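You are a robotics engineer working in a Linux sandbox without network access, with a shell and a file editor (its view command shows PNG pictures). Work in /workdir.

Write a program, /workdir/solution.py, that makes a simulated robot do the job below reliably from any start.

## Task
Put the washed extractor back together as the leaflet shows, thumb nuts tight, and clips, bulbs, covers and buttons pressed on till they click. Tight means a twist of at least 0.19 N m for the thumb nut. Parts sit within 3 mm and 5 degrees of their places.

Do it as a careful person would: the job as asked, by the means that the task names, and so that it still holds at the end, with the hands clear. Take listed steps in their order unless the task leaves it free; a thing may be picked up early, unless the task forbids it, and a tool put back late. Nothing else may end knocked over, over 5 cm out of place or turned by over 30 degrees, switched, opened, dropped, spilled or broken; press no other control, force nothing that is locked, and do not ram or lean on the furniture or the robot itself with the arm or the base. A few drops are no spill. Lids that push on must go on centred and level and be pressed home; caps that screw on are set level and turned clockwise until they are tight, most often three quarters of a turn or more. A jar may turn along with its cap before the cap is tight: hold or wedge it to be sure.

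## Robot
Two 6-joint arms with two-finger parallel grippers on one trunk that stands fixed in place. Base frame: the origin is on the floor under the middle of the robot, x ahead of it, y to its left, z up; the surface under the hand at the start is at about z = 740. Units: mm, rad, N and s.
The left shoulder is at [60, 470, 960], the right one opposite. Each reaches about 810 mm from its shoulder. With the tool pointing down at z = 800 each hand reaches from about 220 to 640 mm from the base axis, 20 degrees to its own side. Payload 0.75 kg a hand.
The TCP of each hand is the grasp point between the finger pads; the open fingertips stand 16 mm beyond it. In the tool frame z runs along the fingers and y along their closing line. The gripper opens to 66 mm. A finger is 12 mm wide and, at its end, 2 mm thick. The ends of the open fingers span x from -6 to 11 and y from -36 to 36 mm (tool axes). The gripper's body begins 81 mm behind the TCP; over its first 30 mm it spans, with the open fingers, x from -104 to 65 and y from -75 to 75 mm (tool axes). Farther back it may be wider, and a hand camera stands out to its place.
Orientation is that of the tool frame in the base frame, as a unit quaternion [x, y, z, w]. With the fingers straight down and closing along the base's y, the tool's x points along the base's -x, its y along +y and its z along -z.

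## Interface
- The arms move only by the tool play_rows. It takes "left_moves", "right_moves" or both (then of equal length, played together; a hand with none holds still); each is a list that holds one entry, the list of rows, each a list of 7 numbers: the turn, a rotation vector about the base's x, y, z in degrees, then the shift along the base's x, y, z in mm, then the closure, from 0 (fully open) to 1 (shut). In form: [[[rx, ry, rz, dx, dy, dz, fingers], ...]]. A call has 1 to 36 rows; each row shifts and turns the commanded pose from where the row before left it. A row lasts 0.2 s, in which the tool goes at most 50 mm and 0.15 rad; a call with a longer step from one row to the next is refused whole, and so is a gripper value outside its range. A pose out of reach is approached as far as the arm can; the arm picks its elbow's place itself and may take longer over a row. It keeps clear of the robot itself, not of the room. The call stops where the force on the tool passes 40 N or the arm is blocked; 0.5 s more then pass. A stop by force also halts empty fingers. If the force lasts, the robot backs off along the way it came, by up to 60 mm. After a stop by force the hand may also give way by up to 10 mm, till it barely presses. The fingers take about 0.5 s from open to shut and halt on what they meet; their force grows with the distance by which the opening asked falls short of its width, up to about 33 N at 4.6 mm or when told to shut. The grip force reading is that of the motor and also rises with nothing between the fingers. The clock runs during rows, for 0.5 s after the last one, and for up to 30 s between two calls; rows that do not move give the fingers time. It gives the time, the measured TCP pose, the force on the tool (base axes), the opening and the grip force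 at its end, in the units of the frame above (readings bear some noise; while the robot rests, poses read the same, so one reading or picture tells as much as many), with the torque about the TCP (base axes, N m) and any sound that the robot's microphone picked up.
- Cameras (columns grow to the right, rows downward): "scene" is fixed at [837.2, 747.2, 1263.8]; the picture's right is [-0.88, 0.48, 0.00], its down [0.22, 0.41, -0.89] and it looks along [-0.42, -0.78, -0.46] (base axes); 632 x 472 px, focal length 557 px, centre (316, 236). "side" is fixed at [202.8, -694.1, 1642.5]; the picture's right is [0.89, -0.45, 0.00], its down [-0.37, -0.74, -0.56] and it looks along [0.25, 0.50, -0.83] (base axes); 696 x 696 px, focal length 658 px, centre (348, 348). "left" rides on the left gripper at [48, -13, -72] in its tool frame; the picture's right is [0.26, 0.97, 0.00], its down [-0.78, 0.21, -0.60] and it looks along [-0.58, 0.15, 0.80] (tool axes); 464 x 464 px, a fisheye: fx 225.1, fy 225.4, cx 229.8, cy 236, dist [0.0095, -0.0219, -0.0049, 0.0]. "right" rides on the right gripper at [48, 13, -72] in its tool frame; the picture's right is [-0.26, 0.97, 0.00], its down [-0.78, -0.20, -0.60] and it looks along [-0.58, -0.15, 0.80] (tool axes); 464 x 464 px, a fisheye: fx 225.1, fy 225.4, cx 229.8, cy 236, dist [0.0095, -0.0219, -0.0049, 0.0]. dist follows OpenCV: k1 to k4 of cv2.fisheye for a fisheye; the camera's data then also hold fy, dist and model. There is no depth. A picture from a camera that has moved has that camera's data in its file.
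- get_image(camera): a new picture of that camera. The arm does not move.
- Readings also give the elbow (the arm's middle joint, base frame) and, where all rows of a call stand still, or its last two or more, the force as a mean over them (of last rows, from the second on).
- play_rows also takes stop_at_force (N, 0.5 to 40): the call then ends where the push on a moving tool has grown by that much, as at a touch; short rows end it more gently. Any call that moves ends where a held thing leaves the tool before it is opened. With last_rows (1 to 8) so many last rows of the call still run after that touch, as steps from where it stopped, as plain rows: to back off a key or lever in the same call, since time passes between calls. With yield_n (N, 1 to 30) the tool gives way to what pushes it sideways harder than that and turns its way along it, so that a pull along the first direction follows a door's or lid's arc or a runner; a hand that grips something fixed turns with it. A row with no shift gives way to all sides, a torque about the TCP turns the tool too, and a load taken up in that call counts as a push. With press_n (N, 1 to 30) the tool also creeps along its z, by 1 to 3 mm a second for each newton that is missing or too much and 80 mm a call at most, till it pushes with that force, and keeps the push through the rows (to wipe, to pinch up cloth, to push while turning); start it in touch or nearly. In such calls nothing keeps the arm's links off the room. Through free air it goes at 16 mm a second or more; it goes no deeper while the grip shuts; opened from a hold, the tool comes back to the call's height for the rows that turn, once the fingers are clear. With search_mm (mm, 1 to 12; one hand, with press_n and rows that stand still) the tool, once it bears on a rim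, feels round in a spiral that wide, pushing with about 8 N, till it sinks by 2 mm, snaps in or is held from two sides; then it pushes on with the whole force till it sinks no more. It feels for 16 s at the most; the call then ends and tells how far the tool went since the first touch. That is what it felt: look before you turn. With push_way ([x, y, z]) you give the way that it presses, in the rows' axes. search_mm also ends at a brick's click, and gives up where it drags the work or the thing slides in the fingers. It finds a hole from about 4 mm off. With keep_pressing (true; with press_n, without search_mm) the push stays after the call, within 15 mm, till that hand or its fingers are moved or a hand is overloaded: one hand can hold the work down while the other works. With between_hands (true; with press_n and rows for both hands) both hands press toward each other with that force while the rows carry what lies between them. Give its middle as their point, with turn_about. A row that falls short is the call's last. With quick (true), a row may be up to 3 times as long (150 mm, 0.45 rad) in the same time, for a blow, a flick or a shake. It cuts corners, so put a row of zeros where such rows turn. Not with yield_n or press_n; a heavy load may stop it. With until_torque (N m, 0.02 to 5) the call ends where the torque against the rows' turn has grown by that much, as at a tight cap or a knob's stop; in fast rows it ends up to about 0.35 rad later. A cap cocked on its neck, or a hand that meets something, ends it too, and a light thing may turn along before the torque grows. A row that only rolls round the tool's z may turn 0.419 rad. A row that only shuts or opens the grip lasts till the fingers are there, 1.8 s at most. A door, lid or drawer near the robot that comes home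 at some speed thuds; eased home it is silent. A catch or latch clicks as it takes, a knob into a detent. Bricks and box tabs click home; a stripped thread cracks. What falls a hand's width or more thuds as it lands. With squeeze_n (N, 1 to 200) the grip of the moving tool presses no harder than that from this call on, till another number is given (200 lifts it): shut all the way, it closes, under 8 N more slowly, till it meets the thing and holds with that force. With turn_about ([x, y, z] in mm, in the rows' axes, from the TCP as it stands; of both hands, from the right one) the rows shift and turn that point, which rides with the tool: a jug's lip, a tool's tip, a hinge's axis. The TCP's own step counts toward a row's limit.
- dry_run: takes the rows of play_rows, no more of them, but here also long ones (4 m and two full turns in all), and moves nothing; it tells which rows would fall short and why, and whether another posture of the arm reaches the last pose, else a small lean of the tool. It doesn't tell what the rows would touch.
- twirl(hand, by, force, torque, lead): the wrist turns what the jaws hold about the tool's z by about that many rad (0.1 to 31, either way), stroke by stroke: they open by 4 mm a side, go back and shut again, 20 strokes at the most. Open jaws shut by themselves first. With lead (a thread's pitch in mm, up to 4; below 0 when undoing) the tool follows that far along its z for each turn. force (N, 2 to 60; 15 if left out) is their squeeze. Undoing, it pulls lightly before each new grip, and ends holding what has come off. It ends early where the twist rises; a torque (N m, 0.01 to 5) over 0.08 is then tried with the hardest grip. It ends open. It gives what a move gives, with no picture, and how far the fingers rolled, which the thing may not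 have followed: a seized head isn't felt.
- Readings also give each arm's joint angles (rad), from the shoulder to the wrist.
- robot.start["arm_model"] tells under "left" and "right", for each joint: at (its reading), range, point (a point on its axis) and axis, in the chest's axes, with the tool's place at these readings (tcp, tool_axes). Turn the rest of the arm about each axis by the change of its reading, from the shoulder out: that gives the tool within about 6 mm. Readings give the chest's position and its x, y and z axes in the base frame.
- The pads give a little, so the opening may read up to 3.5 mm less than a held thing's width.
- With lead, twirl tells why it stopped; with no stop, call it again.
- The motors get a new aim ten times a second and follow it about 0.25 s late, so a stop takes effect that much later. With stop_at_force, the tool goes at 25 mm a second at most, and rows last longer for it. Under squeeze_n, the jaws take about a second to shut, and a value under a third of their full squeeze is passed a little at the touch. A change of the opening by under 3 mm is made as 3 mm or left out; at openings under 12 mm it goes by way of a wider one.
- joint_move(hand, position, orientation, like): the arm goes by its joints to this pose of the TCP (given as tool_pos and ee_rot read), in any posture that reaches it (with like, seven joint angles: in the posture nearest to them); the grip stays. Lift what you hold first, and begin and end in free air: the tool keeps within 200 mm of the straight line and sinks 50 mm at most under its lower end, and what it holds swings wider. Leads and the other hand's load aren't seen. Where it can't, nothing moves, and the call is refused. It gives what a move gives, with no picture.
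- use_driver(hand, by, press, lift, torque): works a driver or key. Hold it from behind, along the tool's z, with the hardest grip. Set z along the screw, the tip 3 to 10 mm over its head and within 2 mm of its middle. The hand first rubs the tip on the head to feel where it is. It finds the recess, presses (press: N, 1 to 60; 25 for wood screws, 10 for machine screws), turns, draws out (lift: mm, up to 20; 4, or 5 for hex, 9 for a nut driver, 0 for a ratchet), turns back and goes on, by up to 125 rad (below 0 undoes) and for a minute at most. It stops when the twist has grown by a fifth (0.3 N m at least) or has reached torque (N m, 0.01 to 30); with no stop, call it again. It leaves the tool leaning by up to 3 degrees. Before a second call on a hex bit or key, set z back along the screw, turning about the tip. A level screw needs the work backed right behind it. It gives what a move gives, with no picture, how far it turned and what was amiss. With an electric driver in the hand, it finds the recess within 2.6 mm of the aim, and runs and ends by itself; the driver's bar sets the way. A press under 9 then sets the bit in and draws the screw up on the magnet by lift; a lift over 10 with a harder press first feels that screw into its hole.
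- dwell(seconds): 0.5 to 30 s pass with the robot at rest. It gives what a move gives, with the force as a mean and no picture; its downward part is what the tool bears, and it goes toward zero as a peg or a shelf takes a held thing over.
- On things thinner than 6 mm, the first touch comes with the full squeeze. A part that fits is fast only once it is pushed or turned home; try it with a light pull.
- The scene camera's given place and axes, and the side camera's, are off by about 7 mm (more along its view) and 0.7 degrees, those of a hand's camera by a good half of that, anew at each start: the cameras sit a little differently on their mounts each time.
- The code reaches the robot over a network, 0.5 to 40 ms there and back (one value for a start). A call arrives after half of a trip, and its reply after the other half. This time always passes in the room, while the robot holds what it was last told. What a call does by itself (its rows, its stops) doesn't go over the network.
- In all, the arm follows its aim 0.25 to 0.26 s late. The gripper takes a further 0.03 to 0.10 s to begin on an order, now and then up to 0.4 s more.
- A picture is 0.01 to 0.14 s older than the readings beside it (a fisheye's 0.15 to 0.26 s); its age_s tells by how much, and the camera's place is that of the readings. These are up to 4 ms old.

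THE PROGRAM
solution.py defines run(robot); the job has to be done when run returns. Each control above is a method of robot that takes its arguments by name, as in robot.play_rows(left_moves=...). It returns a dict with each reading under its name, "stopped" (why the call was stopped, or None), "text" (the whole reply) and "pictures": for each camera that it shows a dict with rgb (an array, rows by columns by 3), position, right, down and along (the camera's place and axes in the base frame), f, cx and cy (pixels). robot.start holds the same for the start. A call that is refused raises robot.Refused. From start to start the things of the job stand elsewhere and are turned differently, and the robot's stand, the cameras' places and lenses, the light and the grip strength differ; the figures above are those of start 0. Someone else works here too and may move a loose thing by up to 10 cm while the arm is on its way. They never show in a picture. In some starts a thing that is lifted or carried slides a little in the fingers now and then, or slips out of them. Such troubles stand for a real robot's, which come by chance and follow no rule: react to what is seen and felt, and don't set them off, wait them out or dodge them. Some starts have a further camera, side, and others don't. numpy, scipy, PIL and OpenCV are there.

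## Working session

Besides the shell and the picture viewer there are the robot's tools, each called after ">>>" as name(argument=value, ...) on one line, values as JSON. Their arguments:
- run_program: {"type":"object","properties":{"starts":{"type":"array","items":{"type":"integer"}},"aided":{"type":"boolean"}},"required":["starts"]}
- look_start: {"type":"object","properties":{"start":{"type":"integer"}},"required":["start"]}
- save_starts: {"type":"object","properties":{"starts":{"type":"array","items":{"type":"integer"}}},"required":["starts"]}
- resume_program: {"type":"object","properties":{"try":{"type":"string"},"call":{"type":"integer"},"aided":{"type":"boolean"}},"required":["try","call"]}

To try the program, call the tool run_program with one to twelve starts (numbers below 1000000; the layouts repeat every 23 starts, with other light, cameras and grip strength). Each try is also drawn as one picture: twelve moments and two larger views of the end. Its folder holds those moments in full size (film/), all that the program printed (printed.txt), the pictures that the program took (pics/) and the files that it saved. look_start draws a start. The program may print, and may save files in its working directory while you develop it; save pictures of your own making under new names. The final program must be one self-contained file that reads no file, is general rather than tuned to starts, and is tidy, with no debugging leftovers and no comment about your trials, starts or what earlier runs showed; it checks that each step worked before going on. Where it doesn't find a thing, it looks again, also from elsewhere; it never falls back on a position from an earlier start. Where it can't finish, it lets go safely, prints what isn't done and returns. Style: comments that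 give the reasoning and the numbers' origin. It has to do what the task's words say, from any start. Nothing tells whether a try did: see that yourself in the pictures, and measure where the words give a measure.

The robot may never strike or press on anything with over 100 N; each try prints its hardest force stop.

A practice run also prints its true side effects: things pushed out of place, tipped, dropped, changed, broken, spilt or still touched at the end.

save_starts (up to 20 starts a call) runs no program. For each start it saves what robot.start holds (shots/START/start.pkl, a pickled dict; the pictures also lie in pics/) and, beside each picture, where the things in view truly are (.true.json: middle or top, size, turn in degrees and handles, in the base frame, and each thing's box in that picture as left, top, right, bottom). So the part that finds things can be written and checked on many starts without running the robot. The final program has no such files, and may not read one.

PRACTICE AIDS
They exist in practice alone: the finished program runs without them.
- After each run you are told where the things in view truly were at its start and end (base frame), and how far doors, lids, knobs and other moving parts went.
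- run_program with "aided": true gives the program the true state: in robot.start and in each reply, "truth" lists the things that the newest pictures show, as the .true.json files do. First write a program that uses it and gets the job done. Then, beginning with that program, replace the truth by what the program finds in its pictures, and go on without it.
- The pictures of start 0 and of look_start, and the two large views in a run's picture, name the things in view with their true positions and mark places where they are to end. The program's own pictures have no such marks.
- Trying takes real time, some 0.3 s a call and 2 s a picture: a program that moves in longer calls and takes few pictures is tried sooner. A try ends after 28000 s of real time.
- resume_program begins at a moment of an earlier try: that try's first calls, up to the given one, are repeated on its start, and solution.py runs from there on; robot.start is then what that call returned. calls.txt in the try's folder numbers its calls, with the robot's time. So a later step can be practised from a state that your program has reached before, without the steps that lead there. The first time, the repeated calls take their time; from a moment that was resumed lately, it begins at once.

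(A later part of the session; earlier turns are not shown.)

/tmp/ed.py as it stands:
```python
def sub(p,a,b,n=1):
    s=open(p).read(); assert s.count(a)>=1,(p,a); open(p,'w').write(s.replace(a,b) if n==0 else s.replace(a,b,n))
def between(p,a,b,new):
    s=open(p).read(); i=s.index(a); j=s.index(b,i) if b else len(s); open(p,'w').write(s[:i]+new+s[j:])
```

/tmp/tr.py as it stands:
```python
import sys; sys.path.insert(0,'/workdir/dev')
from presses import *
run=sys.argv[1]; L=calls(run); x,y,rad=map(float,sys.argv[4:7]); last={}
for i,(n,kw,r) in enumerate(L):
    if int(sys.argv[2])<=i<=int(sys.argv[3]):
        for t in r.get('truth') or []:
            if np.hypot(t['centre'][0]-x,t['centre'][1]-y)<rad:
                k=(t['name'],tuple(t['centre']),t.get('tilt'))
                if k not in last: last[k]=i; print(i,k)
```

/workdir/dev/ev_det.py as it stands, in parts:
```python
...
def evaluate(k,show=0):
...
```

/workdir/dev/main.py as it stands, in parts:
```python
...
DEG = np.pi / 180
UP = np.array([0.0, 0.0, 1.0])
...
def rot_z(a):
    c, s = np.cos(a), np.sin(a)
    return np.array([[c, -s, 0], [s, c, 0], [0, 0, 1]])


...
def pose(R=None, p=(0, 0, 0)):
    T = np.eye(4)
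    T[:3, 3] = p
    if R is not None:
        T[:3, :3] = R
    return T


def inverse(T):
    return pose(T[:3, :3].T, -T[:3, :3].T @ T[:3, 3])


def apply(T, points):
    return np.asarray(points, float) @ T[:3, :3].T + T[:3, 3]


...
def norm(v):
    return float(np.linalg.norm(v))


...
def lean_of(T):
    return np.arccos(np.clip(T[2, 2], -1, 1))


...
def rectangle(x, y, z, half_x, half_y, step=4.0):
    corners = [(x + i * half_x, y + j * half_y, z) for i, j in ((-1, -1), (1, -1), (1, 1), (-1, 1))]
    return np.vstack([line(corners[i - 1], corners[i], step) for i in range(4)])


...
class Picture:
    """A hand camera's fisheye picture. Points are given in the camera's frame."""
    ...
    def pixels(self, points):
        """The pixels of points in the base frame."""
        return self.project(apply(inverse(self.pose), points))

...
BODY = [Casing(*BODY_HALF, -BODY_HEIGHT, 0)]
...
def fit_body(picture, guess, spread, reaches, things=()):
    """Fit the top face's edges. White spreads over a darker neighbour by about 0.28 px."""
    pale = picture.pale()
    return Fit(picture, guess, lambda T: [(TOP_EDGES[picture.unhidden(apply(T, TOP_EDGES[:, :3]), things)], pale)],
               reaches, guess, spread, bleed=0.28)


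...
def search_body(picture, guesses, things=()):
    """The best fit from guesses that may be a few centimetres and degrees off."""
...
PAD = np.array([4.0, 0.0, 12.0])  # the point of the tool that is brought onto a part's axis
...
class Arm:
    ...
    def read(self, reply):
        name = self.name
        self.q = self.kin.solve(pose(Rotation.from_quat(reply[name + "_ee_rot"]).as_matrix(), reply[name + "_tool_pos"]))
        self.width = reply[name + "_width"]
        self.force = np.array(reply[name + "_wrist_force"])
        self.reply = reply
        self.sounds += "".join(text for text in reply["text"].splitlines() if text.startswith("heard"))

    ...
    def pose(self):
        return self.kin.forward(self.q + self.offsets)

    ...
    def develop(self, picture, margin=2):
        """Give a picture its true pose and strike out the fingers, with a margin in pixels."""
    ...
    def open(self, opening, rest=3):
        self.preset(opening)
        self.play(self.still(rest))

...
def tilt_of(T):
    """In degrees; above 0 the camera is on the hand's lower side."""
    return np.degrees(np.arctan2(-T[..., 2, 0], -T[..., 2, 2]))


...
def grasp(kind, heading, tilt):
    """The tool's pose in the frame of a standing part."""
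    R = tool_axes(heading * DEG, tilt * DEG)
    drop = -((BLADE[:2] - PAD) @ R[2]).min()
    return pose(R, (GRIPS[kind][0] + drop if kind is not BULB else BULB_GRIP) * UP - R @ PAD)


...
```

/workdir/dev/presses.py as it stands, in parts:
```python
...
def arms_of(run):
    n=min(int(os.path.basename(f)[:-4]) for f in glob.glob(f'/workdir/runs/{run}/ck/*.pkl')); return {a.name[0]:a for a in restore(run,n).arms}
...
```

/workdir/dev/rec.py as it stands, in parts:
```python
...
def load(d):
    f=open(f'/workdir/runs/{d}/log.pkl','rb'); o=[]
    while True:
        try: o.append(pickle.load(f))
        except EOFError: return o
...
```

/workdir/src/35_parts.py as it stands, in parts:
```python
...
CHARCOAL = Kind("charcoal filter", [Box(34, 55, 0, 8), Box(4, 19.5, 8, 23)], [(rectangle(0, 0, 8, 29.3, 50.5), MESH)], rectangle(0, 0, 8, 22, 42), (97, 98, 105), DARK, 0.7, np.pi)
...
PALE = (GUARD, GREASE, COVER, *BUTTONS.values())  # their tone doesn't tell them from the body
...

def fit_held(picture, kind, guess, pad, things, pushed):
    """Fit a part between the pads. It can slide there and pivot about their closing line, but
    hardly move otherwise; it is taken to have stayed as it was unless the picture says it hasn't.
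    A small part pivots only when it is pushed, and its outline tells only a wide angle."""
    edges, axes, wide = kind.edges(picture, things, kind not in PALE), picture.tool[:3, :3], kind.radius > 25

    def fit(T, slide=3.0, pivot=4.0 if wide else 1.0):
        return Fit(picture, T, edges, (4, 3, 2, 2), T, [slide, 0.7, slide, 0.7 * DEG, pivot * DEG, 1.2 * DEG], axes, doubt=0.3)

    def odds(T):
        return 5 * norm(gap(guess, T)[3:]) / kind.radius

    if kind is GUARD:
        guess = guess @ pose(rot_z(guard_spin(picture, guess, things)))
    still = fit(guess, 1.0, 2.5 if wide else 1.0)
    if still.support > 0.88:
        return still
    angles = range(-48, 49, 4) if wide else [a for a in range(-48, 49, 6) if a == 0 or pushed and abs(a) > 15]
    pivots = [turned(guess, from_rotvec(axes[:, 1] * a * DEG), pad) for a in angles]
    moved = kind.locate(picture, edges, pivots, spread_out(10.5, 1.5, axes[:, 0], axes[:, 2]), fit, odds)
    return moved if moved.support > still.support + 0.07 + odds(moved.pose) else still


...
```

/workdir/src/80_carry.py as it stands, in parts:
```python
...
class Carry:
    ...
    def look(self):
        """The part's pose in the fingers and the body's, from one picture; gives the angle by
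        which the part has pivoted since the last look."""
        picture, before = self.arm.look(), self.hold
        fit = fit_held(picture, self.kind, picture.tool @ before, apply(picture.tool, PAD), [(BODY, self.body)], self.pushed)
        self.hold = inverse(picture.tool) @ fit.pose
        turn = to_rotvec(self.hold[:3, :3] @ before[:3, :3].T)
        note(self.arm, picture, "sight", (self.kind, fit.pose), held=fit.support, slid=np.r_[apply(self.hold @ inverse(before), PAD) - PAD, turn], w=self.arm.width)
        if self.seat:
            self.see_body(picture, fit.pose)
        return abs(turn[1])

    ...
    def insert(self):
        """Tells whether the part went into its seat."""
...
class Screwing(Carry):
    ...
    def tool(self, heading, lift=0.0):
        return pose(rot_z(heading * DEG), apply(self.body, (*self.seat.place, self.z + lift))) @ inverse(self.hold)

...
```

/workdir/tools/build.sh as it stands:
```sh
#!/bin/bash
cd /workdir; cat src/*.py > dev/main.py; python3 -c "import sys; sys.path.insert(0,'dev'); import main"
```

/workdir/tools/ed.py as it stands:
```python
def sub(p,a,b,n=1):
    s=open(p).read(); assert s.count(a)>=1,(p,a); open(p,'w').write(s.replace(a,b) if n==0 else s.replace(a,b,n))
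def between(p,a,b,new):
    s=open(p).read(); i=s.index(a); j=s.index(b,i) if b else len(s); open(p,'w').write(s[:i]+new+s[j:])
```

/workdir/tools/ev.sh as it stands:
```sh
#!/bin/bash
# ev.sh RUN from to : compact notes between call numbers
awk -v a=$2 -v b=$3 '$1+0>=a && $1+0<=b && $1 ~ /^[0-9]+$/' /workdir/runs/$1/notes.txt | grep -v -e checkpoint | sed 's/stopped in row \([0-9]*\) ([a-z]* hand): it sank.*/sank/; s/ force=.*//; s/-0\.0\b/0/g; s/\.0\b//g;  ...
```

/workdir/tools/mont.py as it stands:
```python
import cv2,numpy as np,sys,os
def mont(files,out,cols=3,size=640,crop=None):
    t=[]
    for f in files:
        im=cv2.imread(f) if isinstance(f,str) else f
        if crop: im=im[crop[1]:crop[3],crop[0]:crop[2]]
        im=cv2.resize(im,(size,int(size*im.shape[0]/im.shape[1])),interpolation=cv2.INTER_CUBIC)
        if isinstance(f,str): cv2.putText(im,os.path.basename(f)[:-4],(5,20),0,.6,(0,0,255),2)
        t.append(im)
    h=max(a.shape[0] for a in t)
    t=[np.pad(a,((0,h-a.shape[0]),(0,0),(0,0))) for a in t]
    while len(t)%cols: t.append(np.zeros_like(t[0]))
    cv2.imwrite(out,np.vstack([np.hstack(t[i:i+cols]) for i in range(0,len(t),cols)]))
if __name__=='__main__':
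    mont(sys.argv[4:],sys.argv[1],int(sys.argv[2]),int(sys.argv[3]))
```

```bash
cd /workdir && cd runs/017_start74/o && python3 /workdir/tools/mont.py /workdir/v/m1.png 3 520 0969_sight.jpg 0973_sight.jpg 0998_sight.jpg 1047_sight.jpg 1054_sight.jpg 1069_find.jpg; cd /workdir; python3 /tmp/tr.py 017_start74 962 1050 480 0 200 | grep charcoal | cut -c1-100 | awk 'NR%2==1' | head -40
```

```text
964 ('charcoal filter', (486.0, 21.0, 839.0), 0)
967 ('charcoal filter', (485.0, 23.0, 817.0), 0)
970 ('charcoal filter', (486.0, 23.0, 806.0), 0)
974 ('charcoal filter', (485.0, 27.0, 806.0), 1)
978 ('charcoal filter', (491.0, 22.0, 805.0), 1)
981 ('charcoal filter', (493.0, 21.0, 806.0), 2)
984 ('charcoal filter', (492.0, 21.0, 805.0), 1)
988 ('charcoal filter', (494.0, 20.0, 800.0), 4)
990 ('charcoal filter', (497.0, 21.0, 796.0), 10)
992 ('charcoal filter', (497.0, 21.0, 788.0), 19)
997 ('charcoal filter', (498.0, 21.0, 788.0), 19)
1000 ('charcoal filter', (501.0, 23.0, 801.0), 19)
1002 ('charcoal filter', (499.0, 23.0, 808.0), 18)
1006 ('charcoal filter', (503.0, 22.0, 809.0), 19)
1008 ('charcoal filter', (499.0, 24.0, 794.0), 18)
1010 ('charcoal filter', (502.0, 24.0, 796.0), 19)
1012 ('charcoal filter', (504.0, 21.0, 804.0), 19)
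1014 ('charcoal filter', (501.0, 24.0, 792.0), 18)
1017 ('charcoal filter', (504.0, 22.0, 790.0), 21)
1021 ('charcoal filter', (501.0, 24.0, 789.0), 20)
1023 ('charcoal filter', (503.0, 21.0, 789.0), 20)
1027 ('charcoal filter', (501.0, 24.0, 811.0), 20)
1029 ('charcoal filter', (505.0, 22.0, 815.0), 21)
1031 ('charcoal filter', (506.0, 23.0, 819.0), 21)
1034 ('charcoal filter', (507.0, 23.0, 811.0), 22)
1038 ('charcoal filter', (508.0, 22.0, 795.0), 22)
1041 ('charcoal filter', (510.0, 20.0, 791.0), 22)
1043 ('charcoal filter', (509.0, 23.0, 792.0), 22)
1045 ('charcoal filter', (510.0, 23.0, 791.0), 22)
1049 ('charcoal filter', (503.0, 24.0, 796.0), 21)
```

View /workdir/v/m1.png

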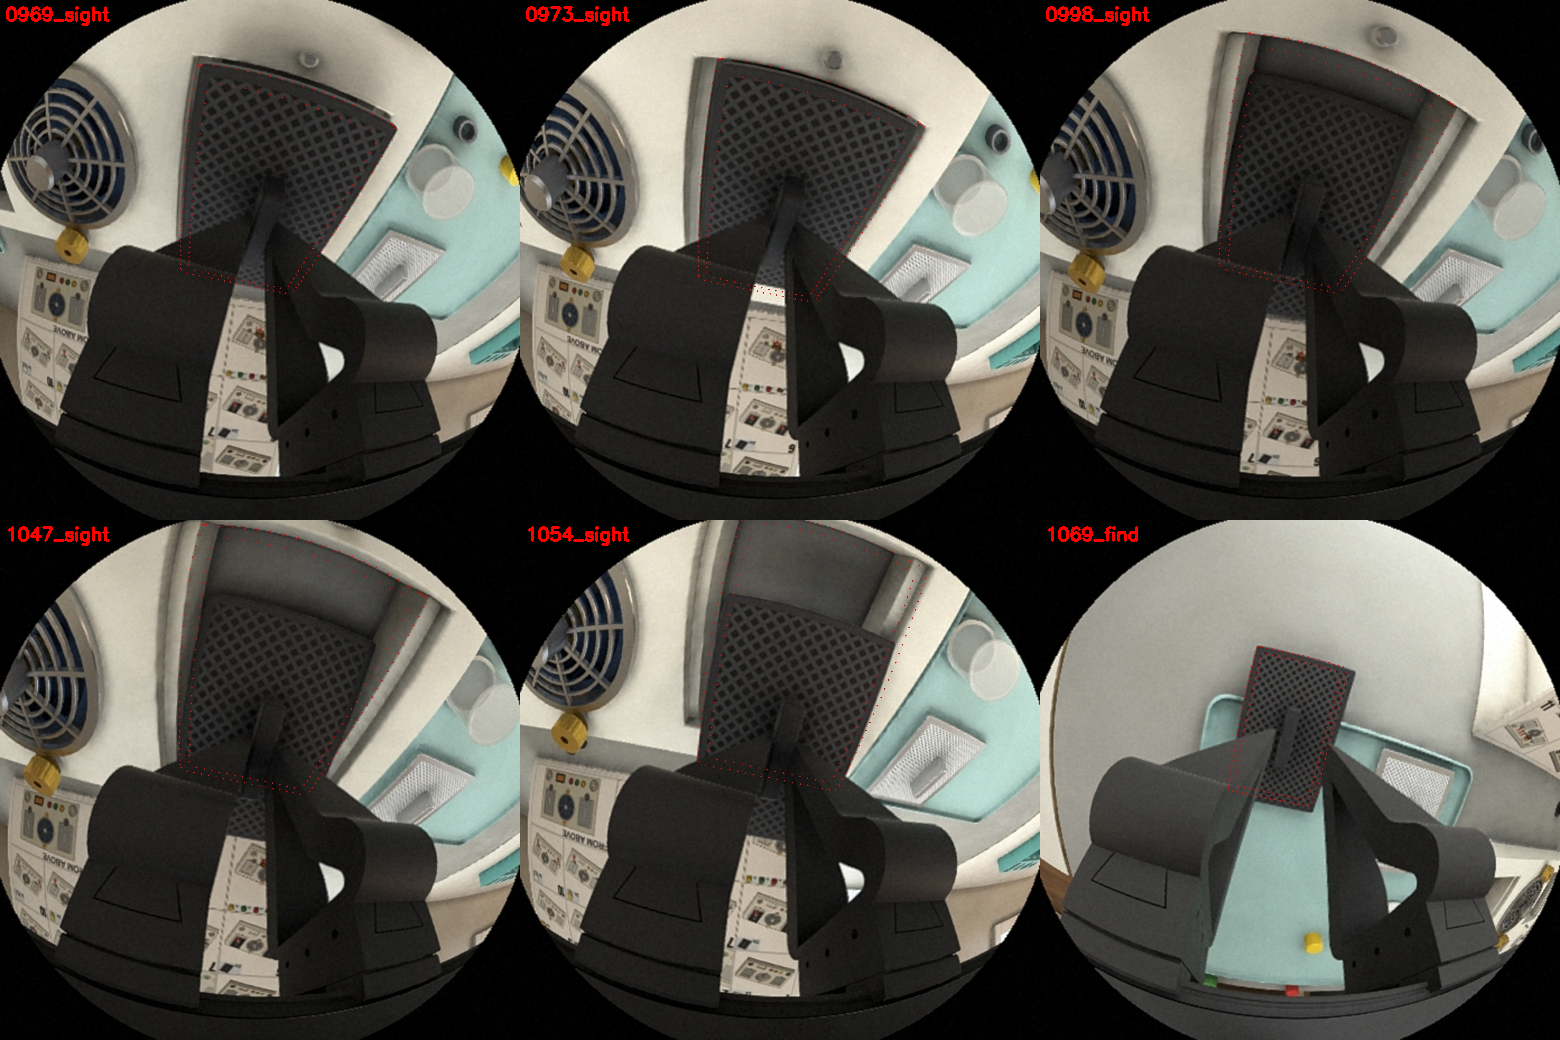

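```bash
cd /workdir && cat dev/piv.py; sed -n 1,25p dev/presses.py; cat dev/rec.py | head -40
```

```text
import sys; sys.path.insert(0,'/workdir/dev')
from presses import *
import collections,re
D=collections.defaultdict(list)
for d in sorted(glob.glob(f'/workdir/runs/{sys.argv[1]}_*')):
    k=0; run=os.path.basename(d); L=calls(run); A=arms_of(run); tot=np.zeros(6)
    def inhand(i,s,name):
        a=A[s]; a.read(L[i][2] if L[i][0]!='get_image' else L[i-1][2]); T=a.pose
        tr=[t for t in L[i][2].get('truth') or [] if name in t['name'] and norm(np.array(t['centre'])-apply(T,PAD))<32]
        return (T[:3,:3].T@(np.array(tr[0]['centre'])-apply(T,PAD)),tr[0].get('tilt')) if tr else None
    for l in open(d+'/notes.txt'):
        if ' grip ' in l: k=0; g=int(l.split()[0]); tot=np.zeros(6)
        if ' offered ' in l: k=9
        m=re.match(r'(\d+) t\d+ (.) sight (.*) held=(\S+) slid=\[(.*?)\]',l)
        if m and k<2:
            k+=1; v=np.array([float(x) for x in m[5].split()]); tot=tot+v; name=m[3].split()[-1 if 'button' in l or 'cup' in l or 'cover' in l or 'nut' in l else 0]
            a,b=inhand(g,m[2],name),inhand(int(m[1]),m[2],name)
            if a and b: D[name].append((tot,d.split('start')[1]+':'+m[1],float(m[4]),b[0]-a[0],b[1],v))
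for k,v in D.items():
    print(k,len(v),'true z shift pct',np.percentile([a[3][2] for a in v],[2,50,98]).round(1))
    for a,n,s,t,tilt,own in v:
        if abs(own[4])>3.5 or norm(own[:3])>3.5 or abs(t[2])>4: print('    ',n,'fit',fmt(a[[0,2,4]]),'sup',s,'true',fmt(t),tilt)
import sys; sys.path.insert(0,'/workdir/dev')
from harness import *
from rec import load
def calls(run):
    f=open(f'/workdir/runs/{run}/log.pkl','rb'); o=[]
    while True:
        try: n,kw,r,_=pickle.load(f); r.pop('pictures',None) if n!='start' else 0; o.append((n,kw,r))
        except EOFError: return o
def arms_of(run):
    n=min(int(os.path.basename(f)[:-4]) for f in glob.glob(f'/workdir/runs/{run}/ck/*.pkl')); return {a.name[0]:a for a in restore(run,n).arms}
if __name__=='__main__':
  rows=[]
  for run in sorted(glob.glob(f'/workdir/runs/{sys.argv[1]}_*')):
    run=os.path.basename(run); L=calls(run); A=arms_of(run); first=None
    for l in open(f'/workdir/runs/{run}/notes.txt'):
        if ' pressed ' in l:
            n=int(l.split()[0]); a=A[l.split()[2]]; by=int(l.split('by=')[1].split()[0])
            if first is None: first=n-1
            a.read(L[first][2]); T0=a.pose; q0=a.q; F0=a.force; a.read(L[n][2]); T1=a.pose
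            R=rot_z(a.kin.bearing(T0[:3,3])); d=R.T@(apply(T1,PAD)-apply(T0,PAD)); load=a.kin.jacobian(q0+a.offsets,apply(T0,PAD))[:3].T@(-by*UP)/STIFFNESS
            rows.append((round(abs(tilt_of(T0))),f"{run[9:]} {n} t{tilt_of(T0):.0f} r{norm((T0[:3,3]-a.kin.shoulder)[:2]):.0f} q5={q0[4]/DEG:.0f} by{by} d={fmt(d)} F0={fmt(R.T@F0)} F={fmt(R.T@a.force)} dq={fmt((a.q-q0)[[1,2,4]]/DEG)} cmd={fmt(load[[1,2,4]]/DEG)}"))
        elif 'relaxed' in l: first=None
  rows.sort(key=lambda r:-r[0]); print('\n'.join(r[1] for r in rows[:int(sys.argv[2])])); print('\n'.join(r[1] for r in rows[-40::8]))
import pickle,time,numpy as np
class Rec:
    """logging proxy: replies (without pixels) go to log.pkl, one pickle per call"""
    def __init__(s,robot,echo=False):
        s.r=robot; s.start=robot.start; s.Refused=robot.Refused; s.f=open('log.pkl','wb'); s.n=0; s.echo=echo; s.truth=robot.start.get('truth'); s.t=0; s.tag=''
        pickle.dump(('start',{},robot.start,''),s.f)
    def __getattr__(s,name):
        def call(**kw):
            r=getattr(s.r,name)(**kw); s.n+=1; s.t=r.get('time_s',s.t)
            if r.get('truth'): s.truth=r['truth']
            pickle.dump((name,kw,{k:v for k,v in r.items() if k!="text" or name!="get_image"},s.tag),s.f); s.f.flush()
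            if name!='get_image':
                ex=[l for l in r['text'].split('\n') if not l.startswith(('time_s','left_','right_','chest','left joints','right joints'))]
                if ex and s.echo: print(f'   [{s.n} {name} t={s.t}]',' | '.join(ex))
            return r
        return call
def load(d):
    f=open(f'/workdir/runs/{d}/log.pkl','rb'); o=[]
    while True:
        try: o.append(pickle.load(f))
        except EOFError: return o
class Replay:
    """gives the logged replies in order, whatever is asked"""
    def __init__(s,run):
        s.L=load(run); s.start=s.L[0][2]; s.i=0; s.Refused=RuntimeError; s.tag=''
    def __getattr__(s,name):
        def call(**kw):
            s.i+=1
            while s.L[s.i][0]!=name: s.i+=1
            return s.L[s.i][2]
        return call
    def things(s):
        out={}
        for n,kw,r,t in s.L[:s.i+1]:
            for t in r.get('truth') or []: out[(t['name'],tuple(t['centre']))]=t
        return list(out.values())
```

```bash
cd /workdir && cat > dev/held.py <<'E'
"""held.py build PREFIX... : chains of pictures of held filters with the truth;  held.py : evaluate fit_held on them"""
import sys; sys.path.insert(0,'/workdir/dev')
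from presses import *
import re
if sys.argv[1:2]==['build']:
    out=[]
    for d in sorted(x for p in sys.argv[2:] for x in glob.glob(f'/workdir/runs/{p}_*')):
        run=os.path.basename(d); L=load(run); A=arms_of(run); chain=None
        def true(i,T,name):
            tr=[t for t in L[i][2].get('truth') or [] if name in t['name'] and norm(np.array(t['centre'])-apply(T,PAD))<32]
            return tr[0] if tr else None
        for l in open(d+'/notes.txt'):
            w=l.split()
            if ' MOVE ' in l: kind=CHARCOAL if 'charcoal' in l else None; chain=None
            if ' grip ' in l and kind:
                a=A[w[2]]; i=int(w[0]); a.read(L[i][2]); t=true(i,a.pose,'charcoal')
                if t and t['tilt']<2:
                    T=pose(rot_z(t['yaw']*DEG),np.array(t['centre'])-11.5*UP); chain=dict(name=f'{run}:{i}',hold=inverse(a.pose)@T,pics=[]); out.append(chain)
            if ' sight ' in l and chain:
                a=A[w[2]]; i=int(w[0]); a.read(L[i-1][2]); p=a.develop(Picture(L[i][2]['pictures'][a.name])); t=true(i,p.tool,'charcoal')
                tb=[t for t in L[i][2].get('truth') or [] if 'extractor' in t['name']]
                if t and tb:
                    f=search_body(p,[pose(rot_z(tb[0]['yaw']*DEG),[*tb[0]['centre'][:2],792.3])],[(CHARCOAL.solids,p.tool@chain['hold'])])
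                    for k in ('logs','texture'): p.__dict__.pop(k,None)
                    chain['pics'].append((i,p,f.pose,np.array(t['centre'])+f.pose[:3,3]-[*tb[0]['centre'][:2],792.3],t['tilt']))
    pickle.dump(out,open('/workdir/data/held.pkl','wb')); print(len(out),sum(len(c['pics']) for c in out))
else:
    E=[]; verbose=sys.argv[1:]
    for c in pickle.load(open('/workdir/data/held.pkl','rb')):
        hold=c['hold']; s=[]; bad=False
        for i,p,body,centre,tilt in c['pics']:
            fit=fit_held(p,CHARCOAL,p.tool@hold,apply(p.tool,PAD),body,False); hold=inverse(p.tool)@fit.pose
            e=body[:3,:3].T@(apply(fit.pose,(0,0,11.5))-centre); lean=lean_of(inverse(body)@fit.pose)/DEG
            E.append([*e,lean-tilt,fit.support]); s.append(f'{i}:[{e[1]:.1f} {e[2]:.1f} {lean:.0f}/{tilt} {fit.support:.2f}]'); bad|=abs(e[1])>2.5 or abs(lean-tilt)>3.5
        if bad or c['name'] in verbose: print(c['name'],' '.join(s))
    E=np.array(E); np.set_printoptions(precision=2); print(len(E),'median',np.median(E,0),'mad',1.48*np.median(abs(E-np.median(E,0)),0),'p95',np.percentile(abs(E),95,axis=0))
E
python3 - <<'E'
import sys; sys.path.insert(0,'tools')
from ed import *
sub('src/35_parts.py','def fit_held(picture, kind, guess, pad, things, pushed):','def fit_held(picture, kind, guess, pad, body, pushed):')
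sub('src/35_parts.py','''    edges, axes, wide = kind.edges(picture, things, kind not in PALE), picture.tool[:3, :3], kind.radius > 25
''','''    things = [(BODY, body)]
    edges, axes, wide = kind.edges(picture, things, kind not in PALE), picture.tool[:3, :3], kind.radius > 25
''')
sub('src/80_carry.py','apply(picture.tool, PAD), [(BODY, self.body)], self.pushed)','apply(picture.tool, PAD), self.body, self.pushed)')
E
bash tools/build.sh; time python3 dev/held.py build 016 017; time python3 dev/held.py
```

```text
Traceback (most recent call last):
  File "/workdir/dev/held.py", line 16, in <module>
    a=A[w[2]]; i=int(w[0]); a.read(L[i][2]); t=true(i,a.pose,'charcoal')
      ~^^^^^^
KeyError: '-'

real	0m13.394s
user	0m11.380s
sys	0m1.964s
Traceback (most recent call last):
  File "/workdir/dev/held.py", line 29, in <module>
    for c in pickle.load(open('/workdir/data/held.pkl','rb')):
                         ~~~~^^^^^^^^^^^^^^^^^^^^^^^^^^^^^^^
FileNotFoundError: [Errno 2] No such file or directory: '/workdir/data/held.pkl'

real	0m0.415s
user	0m0.352s
sys	0m0.056s
```

```bash
cd /workdir && sed -i "s/if ' grip ' in l and kind:/if w[3:4]==['grip'] and kind:/; s/if ' sight ' in l and chain:/if w[3:4]==['sight'] and chain:/" dev/held.py; time python3 dev/held.py build 016 017; time python3 dev/held.py | cut -c1-420
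```

```text
56 268
016_start46:923 927:[-0.4 -6.4 3/0 0.56] 930:[2.8 -7.8 2/0 0.60] 938:[-0.0 -5.1 2/0 0.56] 944:[-1.5 -1.8 4/0 0.66]
016_start46:977 982:[2.7 -10.6 1/0 0.54] 987:[2.7 -9.8 1/0 0.53] 992:[5.2 -10.0 1/0 0.57] 1003:[5.5 -9.8 1/0 0.47] 1009:[3.6 -10.2 1/0 0.53] 1014:[1.1 0.4 2/1 0.63] 1022:[3.3 -8.7 0/0 0.58] 1027:[2.8 -8.9 1/0 0.51] 1036:[4.6 -8.9 1/1 0.56] 1048:[4.5 -9.5 1/0 0.46] 1054:[3.8 -10.5 1/1 0.60] 1064:[5.1 -9.8 1/1 0.52] 1076:[5.7 -9.7 0/0 0.47] 1080:[79.5 13.7 21/1 0.51]
016_start46:1093 1097:[7.7 -7.3 13/0 0.41] 1100:[8.1 -12.1 13/0 0.45] 1107:[0.2 -17.5 14/7 0.47] 1111:[6.7 -16.2 18/5 0.57] 1120:[2.9 -14.2 7/4 0.47] 1124:[2.4 6.1 17/11 0.59]
016_start46:1185 1189:[4.4 4.1 6/1 0.39]
016_start46:1260 1264:[-2.7 -1.4 3/1 0.68] 1268:[-4.6 -4.5 1/1 0.65] 1276:[-1.0 0.8 2/1 0.60] 1281:[-0.9 1.5 0/0 0.64]
016_start52:951 955:[35.2 -22.6 21/0 0.66] 958:[2.3 -0.5 1/1 0.66] 963:[-1.1 2.5 1/1 0.78] 975:[-1.4 2.2 1/0 0.81]
016_start52:988 992:[3.1 -1.7 3/1 0.63] 995:[7.5 -4.2 2/1 0.59] 1001:[6.1 -2.3 2/1 0.64] 1009:[-1.8 1.2 0/0 0.56]
016_start54:835 839:[0.6 0.3 1/0 0.73] 844:[0.1 5.9 1/1 0.80] 852:[1.9 0.7 2/1 0.69] 857:[3.7 1.7 1/0 0.76]
016_start54:932 936:[-1.5 -2.6 2/1 0.59] 941:[0.1 1.4 1/0 0.71] 950:[0.4 1.0 0/0 0.56] 956:[-2.8 7.7 0/5 0.72] 966:[-2.6 5.5 1/5 0.76] 977:[-2.7 1.5 2/0 0.72]
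016_start55:1207 1211:[-0.7 -8.7 1/0 0.52] 1214:[3.3 -9.2 1/0 0.53] 1219:[-0.4 -8.5 0/0 0.50] 1224:[-0.8 -5.6 2/0 0.60]
016_start55:1377 1381:[-0.2 -8.9 9/1 0.58] 1385:[-8.5 -2.6 5/0 0.79] 1391:[-1.3 3.9 1/2 0.64] 1396:[-9.9 -4.6 2/4 0.65] 1404:[-2.1 4.3 1/3 0.65] 1416:[4.4 2.0 1/0 0.62]
016_start56:743 747:[2.0 -3.2 3/0 0.49] 750:[1.5 -3.7 5/0 0.62] 758:[1.7 -3.3 5/0 0.52] 766:[-1.7 22.4 6/0 0.54]
016_start56:781 785:[-1.2 -12.2 3/0 0.63] 790:[0.3 -9.5 3/1 0.63] 796:[1.7 -9.2 1/1 0.69] 802:[0.2 -12.0 9/0 0.50]
016_start58:1087 1091:[-0.6 -15.0 2/0 0.63] 1096:[-5.0 -8.9 1/1 0.55] 1105:[-1.0 -10.2 1/1 0.58] 1110:[-2.4 -15.3 2/0 0.66]
016_start58:1126 1130:[3.4 -8.3 8/1 0.56] 1135:[1.2 -4.7 5/1 0.58] 1143:[1.9 -10.0 1/1 0.66] 1150:[0.9 -9.7 1/0 0.46]
016_start59:1278 1282:[-3.6 2.3 3/0 0.54] 1285:[-4.0 -1.2 2/0 0.69] 1291:[-1.1 1.8 1/2 0.59] 1297:[-5.4 3.7 4/2 0.58] 1301:[-4.4 -4.8 8/5 0.55] 1309:[-7.9 -0.8 2/7 0.62] 1319:[-4.9 1.8 20/19 0.61] 1324:[-4.1 2.0 21/20 0.54] 1331:[-3.1 2.0 3/7 0.60] 1336:[0.6 5.1 5/4 0.78] 1341:[2.1 5.8 2/1 0.70] 1347:[-0.3 2.4 1/0 0.70]
016_start59:1363 1367:[-1.3 3.8 5/1 0.52] 1371:[1.2 16.4 1/3 0.62] 1378:[0.5 17.5 2/0 0.60] 1386:[-1.6 17.7 0/0 0.67]
016_start60:941 945:[5.0 -12.2 1/1 0.50] 948:[5.1 -11.2 2/0 0.51] 954:[-1.3 -2.9 2/0 0.52] 959:[1.4 9.3 9/2 0.56] 967:[2.0 -9.3 7/2 0.54] 973:[0.8 -4.7 9/0 0.53]
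016_start63:1085 1089:[3.2 -10.3 2/0 0.62] 1092:[2.7 -8.3 2/0 0.59] 1100:[1.4 -8.2 2/0 0.58] 1106:[-2.1 -14.2 3/0 0.53]
016_start63:1122 1126:[-2.3 -4.3 10/1 0.43] 1131:[1.0 -16.5 8/1 0.60] 1140:[0.9 -19.7 5/3 0.68] 1149:[1.6 -19.5 3/0 0.56]
016_start65:939 943:[-3.2 -3.6 8/0 0.55] 946:[3.9 -1.5 8/0 0.66] 952:[-0.1 -0.4 4/1 0.61] 958:[-0.2 4.2 7/0 0.67]
016_start66:1398 1402:[5.1 2.4 3/0 0.42] 1405:[-1.0 1.2 1/0 0.55] 1409:[-2.8 4.6 1/1 0.88] 1420:[-2.5 2.5 2/0 0.54] 1426:[-2.5 1.7 1/2 0.48] 1435:[-3.2 1.5 1/4 0.82] 1442:[-0.2 1.8 2/0 0.53] 1447:[0.2 1.1 1/1 0.44] 1453:[-4.5 6.0 0/2 0.61] 1459:[-3.0 2.3 1/4 0.58] 1465:[-3.0 1.5 1/4 0.44] 1474:[-3.8 2.2 1/20 0.44] 1482:[-7.4 -5.2 16/22 0.43] 1485:[-4.3 1.3 12/11 0.62]
016_start68:1174 1178:[0.1 -6.6 4/0 0.53] 1182:[0.7 -3.2 3/1 0.65] 1190:[1.5 -5.0 5/0 0.55] 1196:[-0.9 1.9 1/0 0.64]
016_start68:1210 1214:[-8.1 3.1 1/1 0.52]
017_start70:1071 1075:[-2.1 -0.0 2/1 0.71] 1078:[-2.5 -3.4 2/1 0.62] 1084:[-4.2 -0.6 5/4 0.52] 1089:[-3.7 -1.7 2/2 0.69] 1097:[-4.6 3.9 1/0 0.68] 1105:[-2.8 -4.3 2/0 0.68]
017_start70:1118 1122:[2.3 -0.1 1/1 0.70] 1125:[3.5 -1.3 1/0 0.72] 1135:[0.1 5.3 2/1 0.69] 1141:[-3.0 -4.3 3/1 0.60]
017_start71:1156 1160:[4.0 -2.0 1/1 0.65] 1164:[1.4 -1.0 1/1 0.70] 1171:[-0.2 -4.2 1/1 0.55] 1177:[-2.5 5.0 2/0 0.71]
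017_start72:842 846:[1.8 -5.5 2/1 0.58] 849:[5.4 -10.4 2/0 0.62] 854:[1.8 -7.7 1/0 0.62] 860:[-0.8 -4.2 3/0 0.62]
017_start72:873 877:[-2.7 1.1 1/0 0.51] 880:[-7.0 2.6 1/0 0.64] 885:[-0.4 1.7 1/1 0.65] 892:[-1.3 2.3 1/0 0.56]
017_start73:1136 1140:[-3.2 -0.0 2/1 0.51] 1144:[5.6 -2.1 1/1 0.58] 1150:[-0.7 1.2 2/0 0.68] 1157:[-2.6 2.2 2/0 0.58]
017_start73:1170 1174:[3.4 -4.5 4/0 0.54] 1178:[6.3 -1.1 3/1 0.72] 1188:[-0.7 1.8 2/1 0.68] 1194:[-1.1 5.4 1/0 0.60]
017_start74:923 927:[-4.8 -6.1 2/1 0.52] 930:[0.2 12.7 8/1 0.51] 939:[-1.4 -7.5 13/1 0.60] 946:[0.2 -2.0 13/0 0.59]
017_start74:962 966:[-1.4 -2.4 2/0 0.63] 969:[1.2 1.2 1/0 0.69] 973:[-1.5 5.8 1/1 0.85] 977:[-5.3 1.6 2/1 0.61] 987:[-9.6 0.5 0/1 0.67] 998:[-13.3 4.6 1/19 0.67] 1005:[-15.1 -1.5 2/18 0.46] 1016:[-17.8 -0.5 2/18 0.51] 1025:[-18.8 5.1 1/20 0.60] 1032:[-20.3 2.8 1/21 0.38] 1037:[-21.6 5.6 1/21 0.41] 1047:[-23.1 -2.2 2/22 0.41] 1054:[-26.1 7.3 2/23 0.51] 1057:[-13.9 -3.1 21/21 0.42]
017_start74:1124 1128:[-0.6 -0.1 0/0 0.62] 1131:[-0.4 0.7 1/1 0.61] 1138:[0.4 0.1 2/2 0.61] 1144:[-1.0 0.2 47/1 0.75]
017_start76:852 856:[1.9 -20.9 7/1 0.64] 859:[0.6 1.0 1/0 0.66] 866:[0.4 7.2 3/0 0.64] 872:[-4.2 12.8 3/0 0.67]
017_start76:906 910:[0.1 1.1 1/1 0.71] 913:[-2.9 -1.9 1/1 0.70] 922:[0.2 0.6 2/2 0.69] 929:[-2.0 4.1 3/1 0.64]
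017_start80:977 981:[-2.5 0.1 1/0 0.69] 985:[-3.5 -4.4 1/1 0.66] 992:[-0.4 11.3 4/1 0.61] 998:[-5.7 0.5 4/0 0.62] 1003:[-8.3 -5.0 4/4 0.51] 1013:[-6.7 -4.2 4/4 0.59] 1017:[-9.1 -2.6 1/0 0.58] 1024:[-1.4 12.3 8/0 0.66] 1029:[-7.9 -5.2 7/6 0.59] 1039:[-12.9 -6.0 6/7 0.70] 1044:[-5.5 4.7 2/2 0.72] 1052:[-1.5 -3.9 2/1 0.64] 1058:[-3.8 -3.7 3/1 0.67]
017_start80:1072 1076:[-4.7 3.2 7/1 0.55] 1079:[-0.1 3.8 8/1 0.59] 1084:[-0.5 4.7 6/1 0.61] 1091:[0.2 2.7 0/0 0.53]
017_start84:1129 1133:[-4.2 -9.0 3/1 0.62] 1139:[2.4 -9.5 4/1 0.56] 1149:[-0.4 -8.3 2/1 0.62] 1155:[-3.0 -3.8 5/0 0.53] 1160:[-6.5 3.6 2/4 0.59] 1167:[-7.3 -0.1 5/5 0.62] 1172:[3.8 -3.3 8/0 0.56] 1183:[-1.0 -0.7 6/2 0.66] 1190:[-0.5 3.3 10/0 0.61]
017_start84:1203 1207:[0.9 0.1 1/1 0.55] 1210:[-2.0 17.7 8/1 0.67] 1218:[-0.7 0.8 4/3 0.46] 1223:[0.4 18.1 8/1 0.71] 1229:[-0.2 1.2 2/1 0.81] 1236:[-0.8 6.0 5/0 0.61]
017_start85:1236 1240:[-3.5 -9.5 4/0 0.53] 1243:[0.2 -6.8 6/0 0.52] 1250:[-1.2 -6.8 8/1 0.59] 1256:[-5.8 4.9 10/0 0.53]
017_start85:1270 1274:[-3.5 3.9 7/0 0.61] 1277:[-3.4 3.5 7/1 0.65] 1283:[-3.4 4.3 8/1 0.61] 1288:[-4.0 5.9 8/1 0.61]
017_start87:880 884:[3.9 -17.4 5/1 0.49] 887:[5.4 0.9 4/0 0.69] 893:[0.7 7.1 2/1 0.57] 900:[0.2 9.0 3/0 0.64]
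017_start87:916 920:[6.9 -5.3 4/1 0.57] 925:[10.4 -2.5 2/1 0.59] 933:[6.4 0.4 1/1 0.59] 939:[-0.6 5.7 3/0 0.48]
017_start90:866 870:[2.0 -14.5 5/0 0.58] 873:[0.0 -12.9 2/1 0.64] 878:[-0.8 -12.1 6/1 0.58] 885:[-5.5 -15.8 9/0 0.43]
017_start90:898 902:[1.7 -7.4 20/0 0.50] 906:[1.1 -7.6 19/1 0.55] 917:[3.1 -12.4 1/1 0.67] 923:[-4.3 -11.7 1/1 0.62]
017_start91:1025 1029:[1.0 -8.1 1/1 0.58] 1032:[-2.1 -1.0 2/1 0.67] 1038:[-1.9 -2.3 1/0 0.63] 1044:[-3.0 5.8 4/0 0.64]
268 median [ 0.1  -0.41 -0.64  1.08  0.6 ] mad [1.95 3.14 5.98 1.78 0.08] p95 [ 6.54  9.8  16.06 14.81  0.75]
real	0m16.769s
user	0m15.573s
sys	0m1.131s

real	0m28.226s
user	0m27.376s
sys	0m0.764s
```

```bash
cd /workdir && python3 - <<'E'
import sys; sys.path.insert(0,'tools')
from ed import *
sub('dev/held.py',"f=search_body(p,[pose(rot_z(tb[0]['yaw']*DEG),[*tb[0]['centre'][:2],792.3])],[(CHARCOAL.solids,p.tool@chain['hold'])])","f=fit_body(p,pose(rot_z(tb[0]['yaw']*DEG),[*tb[0]['centre'][:2],792.3]),[3]*3+[0.4*DEG]*3,(7,4,3,2,2),[(CHARCOAL.solids,p.tool@chain['hold'])])")
sub('dev/held.py',"        if bad or c['name'] in verbose: print(c['name'],' '.join(s))","        B+=[c['name'][9:]]*int(bad)\n        if c['name'][9:] in verbose: print(c['name'],' '.join(s))")
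sub('dev/held.py',"E=[]; verbose","E=[]; B=[]; verbose")
sub('dev/held.py',"abs(e[1])>2.5 or abs(lean-tilt)>3.5","abs(e[1])>3 or abs(lean-tilt)>4")
sub('dev/held.py',"    E=np.array(E);","    print(len(B),'bad',*B); E=np.array(E);")
E
python3 dev/held.py build 016 017; python3 dev/held.py 74:962 90:866 | cut -c1-420
```

```text
56 268
017_start74:962 966:[0.9 1.4 1/0 0.63] 969:[1.2 1.2 1/0 0.69] 973:[-1.5 5.7 1/1 0.85] 977:[-5.3 1.7 2/1 0.61] 987:[-9.6 0.5 0/1 0.67] 998:[-10.3 3.6 2/19 0.67] 1005:[-15.1 -1.5 2/18 0.46] 1016:[-15.8 -2.5 4/18 0.44] 1025:[-16.0 4.1 0/20 0.64] 1032:[-20.3 2.8 1/21 0.40] 1037:[-19.8 4.7 1/21 0.41] 1047:[-22.5 -3.0 2/22 0.41] 1054:[-26.3 7.4 1/23 0.51] 1057:[-14.0 -3.1 21/21 0.42]
017_start90:866 870:[2.1 -13.1 3/0 0.58] 873:[-0.2 -14.7 3/1 0.64] 878:[-1.5 -14.1 6/1 0.59] 885:[-6.4 -11.6 8/0 0.48]
42 bad 46:923 46:977 46:1093 46:1185 52:988 54:932 55:1207 55:1377 56:743 56:781 58:1087 58:1126 59:1278 60:941 63:1122 65:939 65:1064 66:1398 68:1174 68:1210 70:1071 70:1118 71:1156 72:842 72:873 73:1170 74:923 74:962 74:1124 76:852 76:906 80:977 80:1072 84:1129 84:1203 85:1236 85:1270 87:880 87:916 90:866 90:898 91:1025
268 median [ 0.26 -0.3  -0.44  0.7   0.6 ] mad [1.61 2.95 4.24 1.49 0.08] p95 [ 5.23 13.29 11.15 17.78  0.75]
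```

```bash
cd /workdir && bash tools/ev.sh 017_start90 866 890 | grep -v body | cut -c1-150; python3 - <<'E'
import sys; sys.path.insert(0,'/workdir/dev')
from harness import *
for c in pickle.load(open('/workdir/data/held.pkl','rb')):
    if c['name']=='017_start90:866':
        for i,p,body,centre,tilt in c['pics']: print(i,apply(p.tool@c['hold'],(0,0,11.5)),centre,body[:3,3],p.width)
E
```

```text
866 r grip off=[1.1 0.1 0.7 -0.3 0.2 0] missed=1.54 width=6.90 want=8
870 r sight charcoal held=0.68 slid=[-0.1 -0.2 -0.7 0 -0.7 0.1] w=6.90
873 r sight charcoal held=0.63 slid=[0 -0.1 0 0 0 0.1] w=6.90
874 r offered at=[-0.4 -0.2 3] bias=[0 0 0]
875 lower[-0.2 -0.2 -2.3][0.5 -0.9 -7.9]
878 r sight charcoal held=0.71 slid=[1.6 0.4 -1.3 -0.1 -2.1 0] w=6.90
879 lower[0.2 -0.2 -12.3][-1.9 0.1 -20.9][-1.4 -0.1 -28.6][-1.2 0 -30.6][-1.3 0 -30.9]
885 r sight charcoal held=0.63 slid=[0.7 -0.1 0.6 -0.2 -1 0.5] w=6.90
889 r inspect charcoal at=[-1.2 -0.6 2.1] want=-32.50 sup=0.83 n=123 true=[506,-222,771] y-92 t0
889 l MOVE charcoal at=[558 302.7 743.5] tilts=[21 21] cost=130.34 to=seat
870 [ 503.  -220.5  837.9] [ 499.6 -215.8  837.5] [471.6 -97.8 791.8] 6.9
873 [ 502.4 -222.8  815.8] [ 500.8 -219.2  816.6] [472.8 -99.2 793.9] 6.9
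878 [ 501.8 -223.3  796.1] [ 500.5 -225.4  796.6] [ 473.5 -104.4  793.9] 6.9
885 [ 504.  -222.1  771.7] [ 507.1 -221.1  769.9] [ 478.1 -101.1  791.2] 6.9
```

```bash
cd /workdir && python3 - <<'E'
import sys; sys.path.insert(0,'tools')
from ed import *
sub('dev/held.py',"chain=dict(name=f'{run}:{i}',hold=inverse(a.pose)@T,pics=[])","H=inverse(a.pose)@T; G=inverse(min((grasp(CHARCOAL,h,round(tilt_of(a.pose))) for h in TAB),key=lambda G:norm(gap(inverse(G),H)[3:]))); G[[0,2],3]=H[[0,2],3]; chain=dict(name=f'{run}:{i}',hold=G,pics=[])")
sub('dev/held.py',"""f=fit_body(p,pose(rot_z(tb[0]['yaw']*DEG),[*tb[0]['centre'][:2],792.3]),[3]*3+[0.4*DEG]*3,(7,4,3,2,2),[(CHARCOAL.solids,p.tool@chain['hold'])])""",
"""B=pose(rot_z(tb[0]['yaw']*DEG),[*tb[0]['centre'][:2],792.3]); f=fit_body(p,B,[3]*3+[0.4*DEG]*3,(7,4,3,2,2),[(CHARCOAL.solids,p.tool@chain['hold'])]+[(s.kind.solids,B@s.at(s.depth)) for st in STEPS[:4] for s in st])""")
sub('dev/held.py',"np.array(t['centre'])+f.pose[:3,3]-[*tb[0]['centre'][:2],792.3]","apply(f.pose@inverse(B),t['centre'])")
E
python3 dev/held.py build 016 017; python3 dev/held.py 90:866 | cut -c1-420
```

```text
56 268
017_start90:866 870:[1.8 0.2 1/0 0.67] 873:[0.3 3.2 1/1 0.63] 878:[-1.1 2.0 2/1 0.72] 885:[-6.3 4.2 2/0 0.63]
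30 bad 46:977 46:1093 54:932 55:1207 55:1377 56:743 56:781 58:1087 59:1278 59:1363 63:1122 65:939 65:1064 66:1398 70:1071 70:1118 71:1156 74:962 74:1124 76:852 76:906 80:977 84:1129 84:1203 85:1236 87:880 87:916 90:866 90:898 91:1025
268 median [-0.05 -0.42  0.76  0.33  0.65] mad [0.71 2.28 1.11 0.9  0.08] p95 [2.52 9.02 6.4  7.06 0.78]
```

```bash
cd /workdir && python3 - <<'E'
import sys; sys.path.insert(0,'tools')
from ed import *
between('dev/held.py','''else:
    E=[]''','ZZZ','') if 0 else None
s=open('dev/held.py').read(); s=s[:s.index('else:\n    E=[]')]+'''def evaluate(fit_held,verbose=(),chained=True):
    E=[]; B=[]
    for c in pickle.load(open('/workdir/data/held.pkl','rb')):
        hold=c['hold']; s=[]; bad=False
        for i,p,body,centre,tilt in c['pics']:
            fit=fit_held(p,CHARCOAL,p.tool@hold,apply(p.tool,PAD),body,False); hold=inverse(p.tool)@fit.pose
            e=body[:3,:3].T@(apply(fit.pose,(0,0,11.5))-centre); lean=lean_of(inverse(body)@fit.pose)/DEG; z=centre[2]-11.5-body[2,3]
            if z>60 or norm(e)>50: continue
            E.append([*e,lean-tilt,fit.support,z]); s.append(f'{i}@{z:.0f}:[{e[1]:.1f} {e[2]:.1f} {lean:.0f}/{tilt} {fit.support:.2f}]'); bad|=(abs(e[1])>3.5 or abs(lean-tilt)>4) and z>-15
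        B+=[c['name'][9:]]*int(bad)
        if c['name'][9:] in verbose: print(c['name'][9:],' '.join(s)[:330])
    print(len(B),'bad',*B[:20]); E=np.array(E); np.set_printoptions(precision=1)
    for lo,hi in ((22,60),(7,22),(-15,7),(-50,-15)):
        F=E[(E[:,5]>lo)&(E[:,5]<=hi)][:,1:4]; print(f'  z {lo}..{hi}',len(F),'median',np.median(F,0),'p70',np.percentile(abs(F),70,axis=0),'p92',np.percentile(abs(F),92,axis=0))
if __name__=='__main__' and sys.argv[1:2]!=['build']: evaluate(fit_held,sys.argv[1:])
'''
open('dev/held.py','w').write(s)
E
cat > /tmp/h1.py <<'E'
import sys; sys.path.insert(0,'/workdir/dev')
from held import *
def masked(picture,kind,guess,pad,body,pushed,w=7):
    p=copy.copy(picture); p.free=picture.free.copy()
    for well in WELLS:
        for hx,z in ((42,0),(36,-7)):
            P=apply(body,rectangle(*well,z,hx,57.15,3)[:,:3])
            cv2.polylines(p.free,[p.pixels(P).round().astype(np.int32)],True,0,w)
    return fit_held(p,kind,guess,pad,body,pushed)
evaluate(fit_held); evaluate(masked,['74:962'])
E
python3 /tmp/h1.py
```

```text
19 bad 46:977 46:1093 54:932 55:1207 55:1377 56:743 56:781 58:1087 59:1278 63:1122 65:939 66:1398 70:1071 74:962 76:906 80:977 85:1236 87:880 87:916
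  z 22..60 50 median [0.1 0.2 0.4] p70 [1.3 1.  0.7] p92 [3.1 2.2 1.3]
  z 7..22 66 median [-0.2  0.5  0.3] p70 [2.8 1.2 0.9] p92 [6.4 4.3 3.1]
  z -15..7 86 median [-0.5  1.  -0.1] p70 [3.6 1.9 1. ] p92 [9.  7.8 4.3]
  z -50..-15 66 median [-1.2  1.5  1.1] p70 [3.4 2.  1.6] p92 [8.4 4.8 6.6]
74:962 966@34:[0.3 0.6 0/0 0.65] 969@12:[0.9 1.5 1/0 0.85] 973@-5:[-2.0 4.5 1/1 0.93] 977@5:[-1.7 6.9 8/1 0.71] 987@0:[0.2 0.2 1/1 0.82] 998@-16:[-2.9 1.3 21/19 0.51] 1005@8:[-3.3 0.9 20/18 0.53] 1016@-11:[-2.4 0.7 19/18 0.55] 1025@-14:[-1.5 0.8 21/20 0.60] 1032@15:[-2.3 0.4 22/21 0.67] 1037@-1:[-1.0 0.4 21/21 0.44] 1047@-12:[-1.5 -0.1
22 bad 46:977 46:1093 55:1207 55:1377 56:743 56:781 58:1087 59:1278 63:1122 65:939 65:1064 66:1398 70:1071 71:1193 74:962 76:906 80:977 85:1236 87:880 87:916
  z 22..60 50 median [0.2 0.3 0.4] p70 [1.4 1.  0.7] p92 [3.2 2.8 1.6]
  z 7..22 66 median [-0.4  0.7  0.4] p70 [2.  1.3 1.3] p92 [4.8 4.9 3.4]
  z -15..7 86 median [-0.7  1.6  0.5] p70 [2.3 2.4 1.2] p92 [5.7 5.4 3.3]
  z -50..-15 66 median [-1.3  1.7  1.2] p70 [2.9 3.1 1.8] p92 [7.7 5.8 3.9]
```

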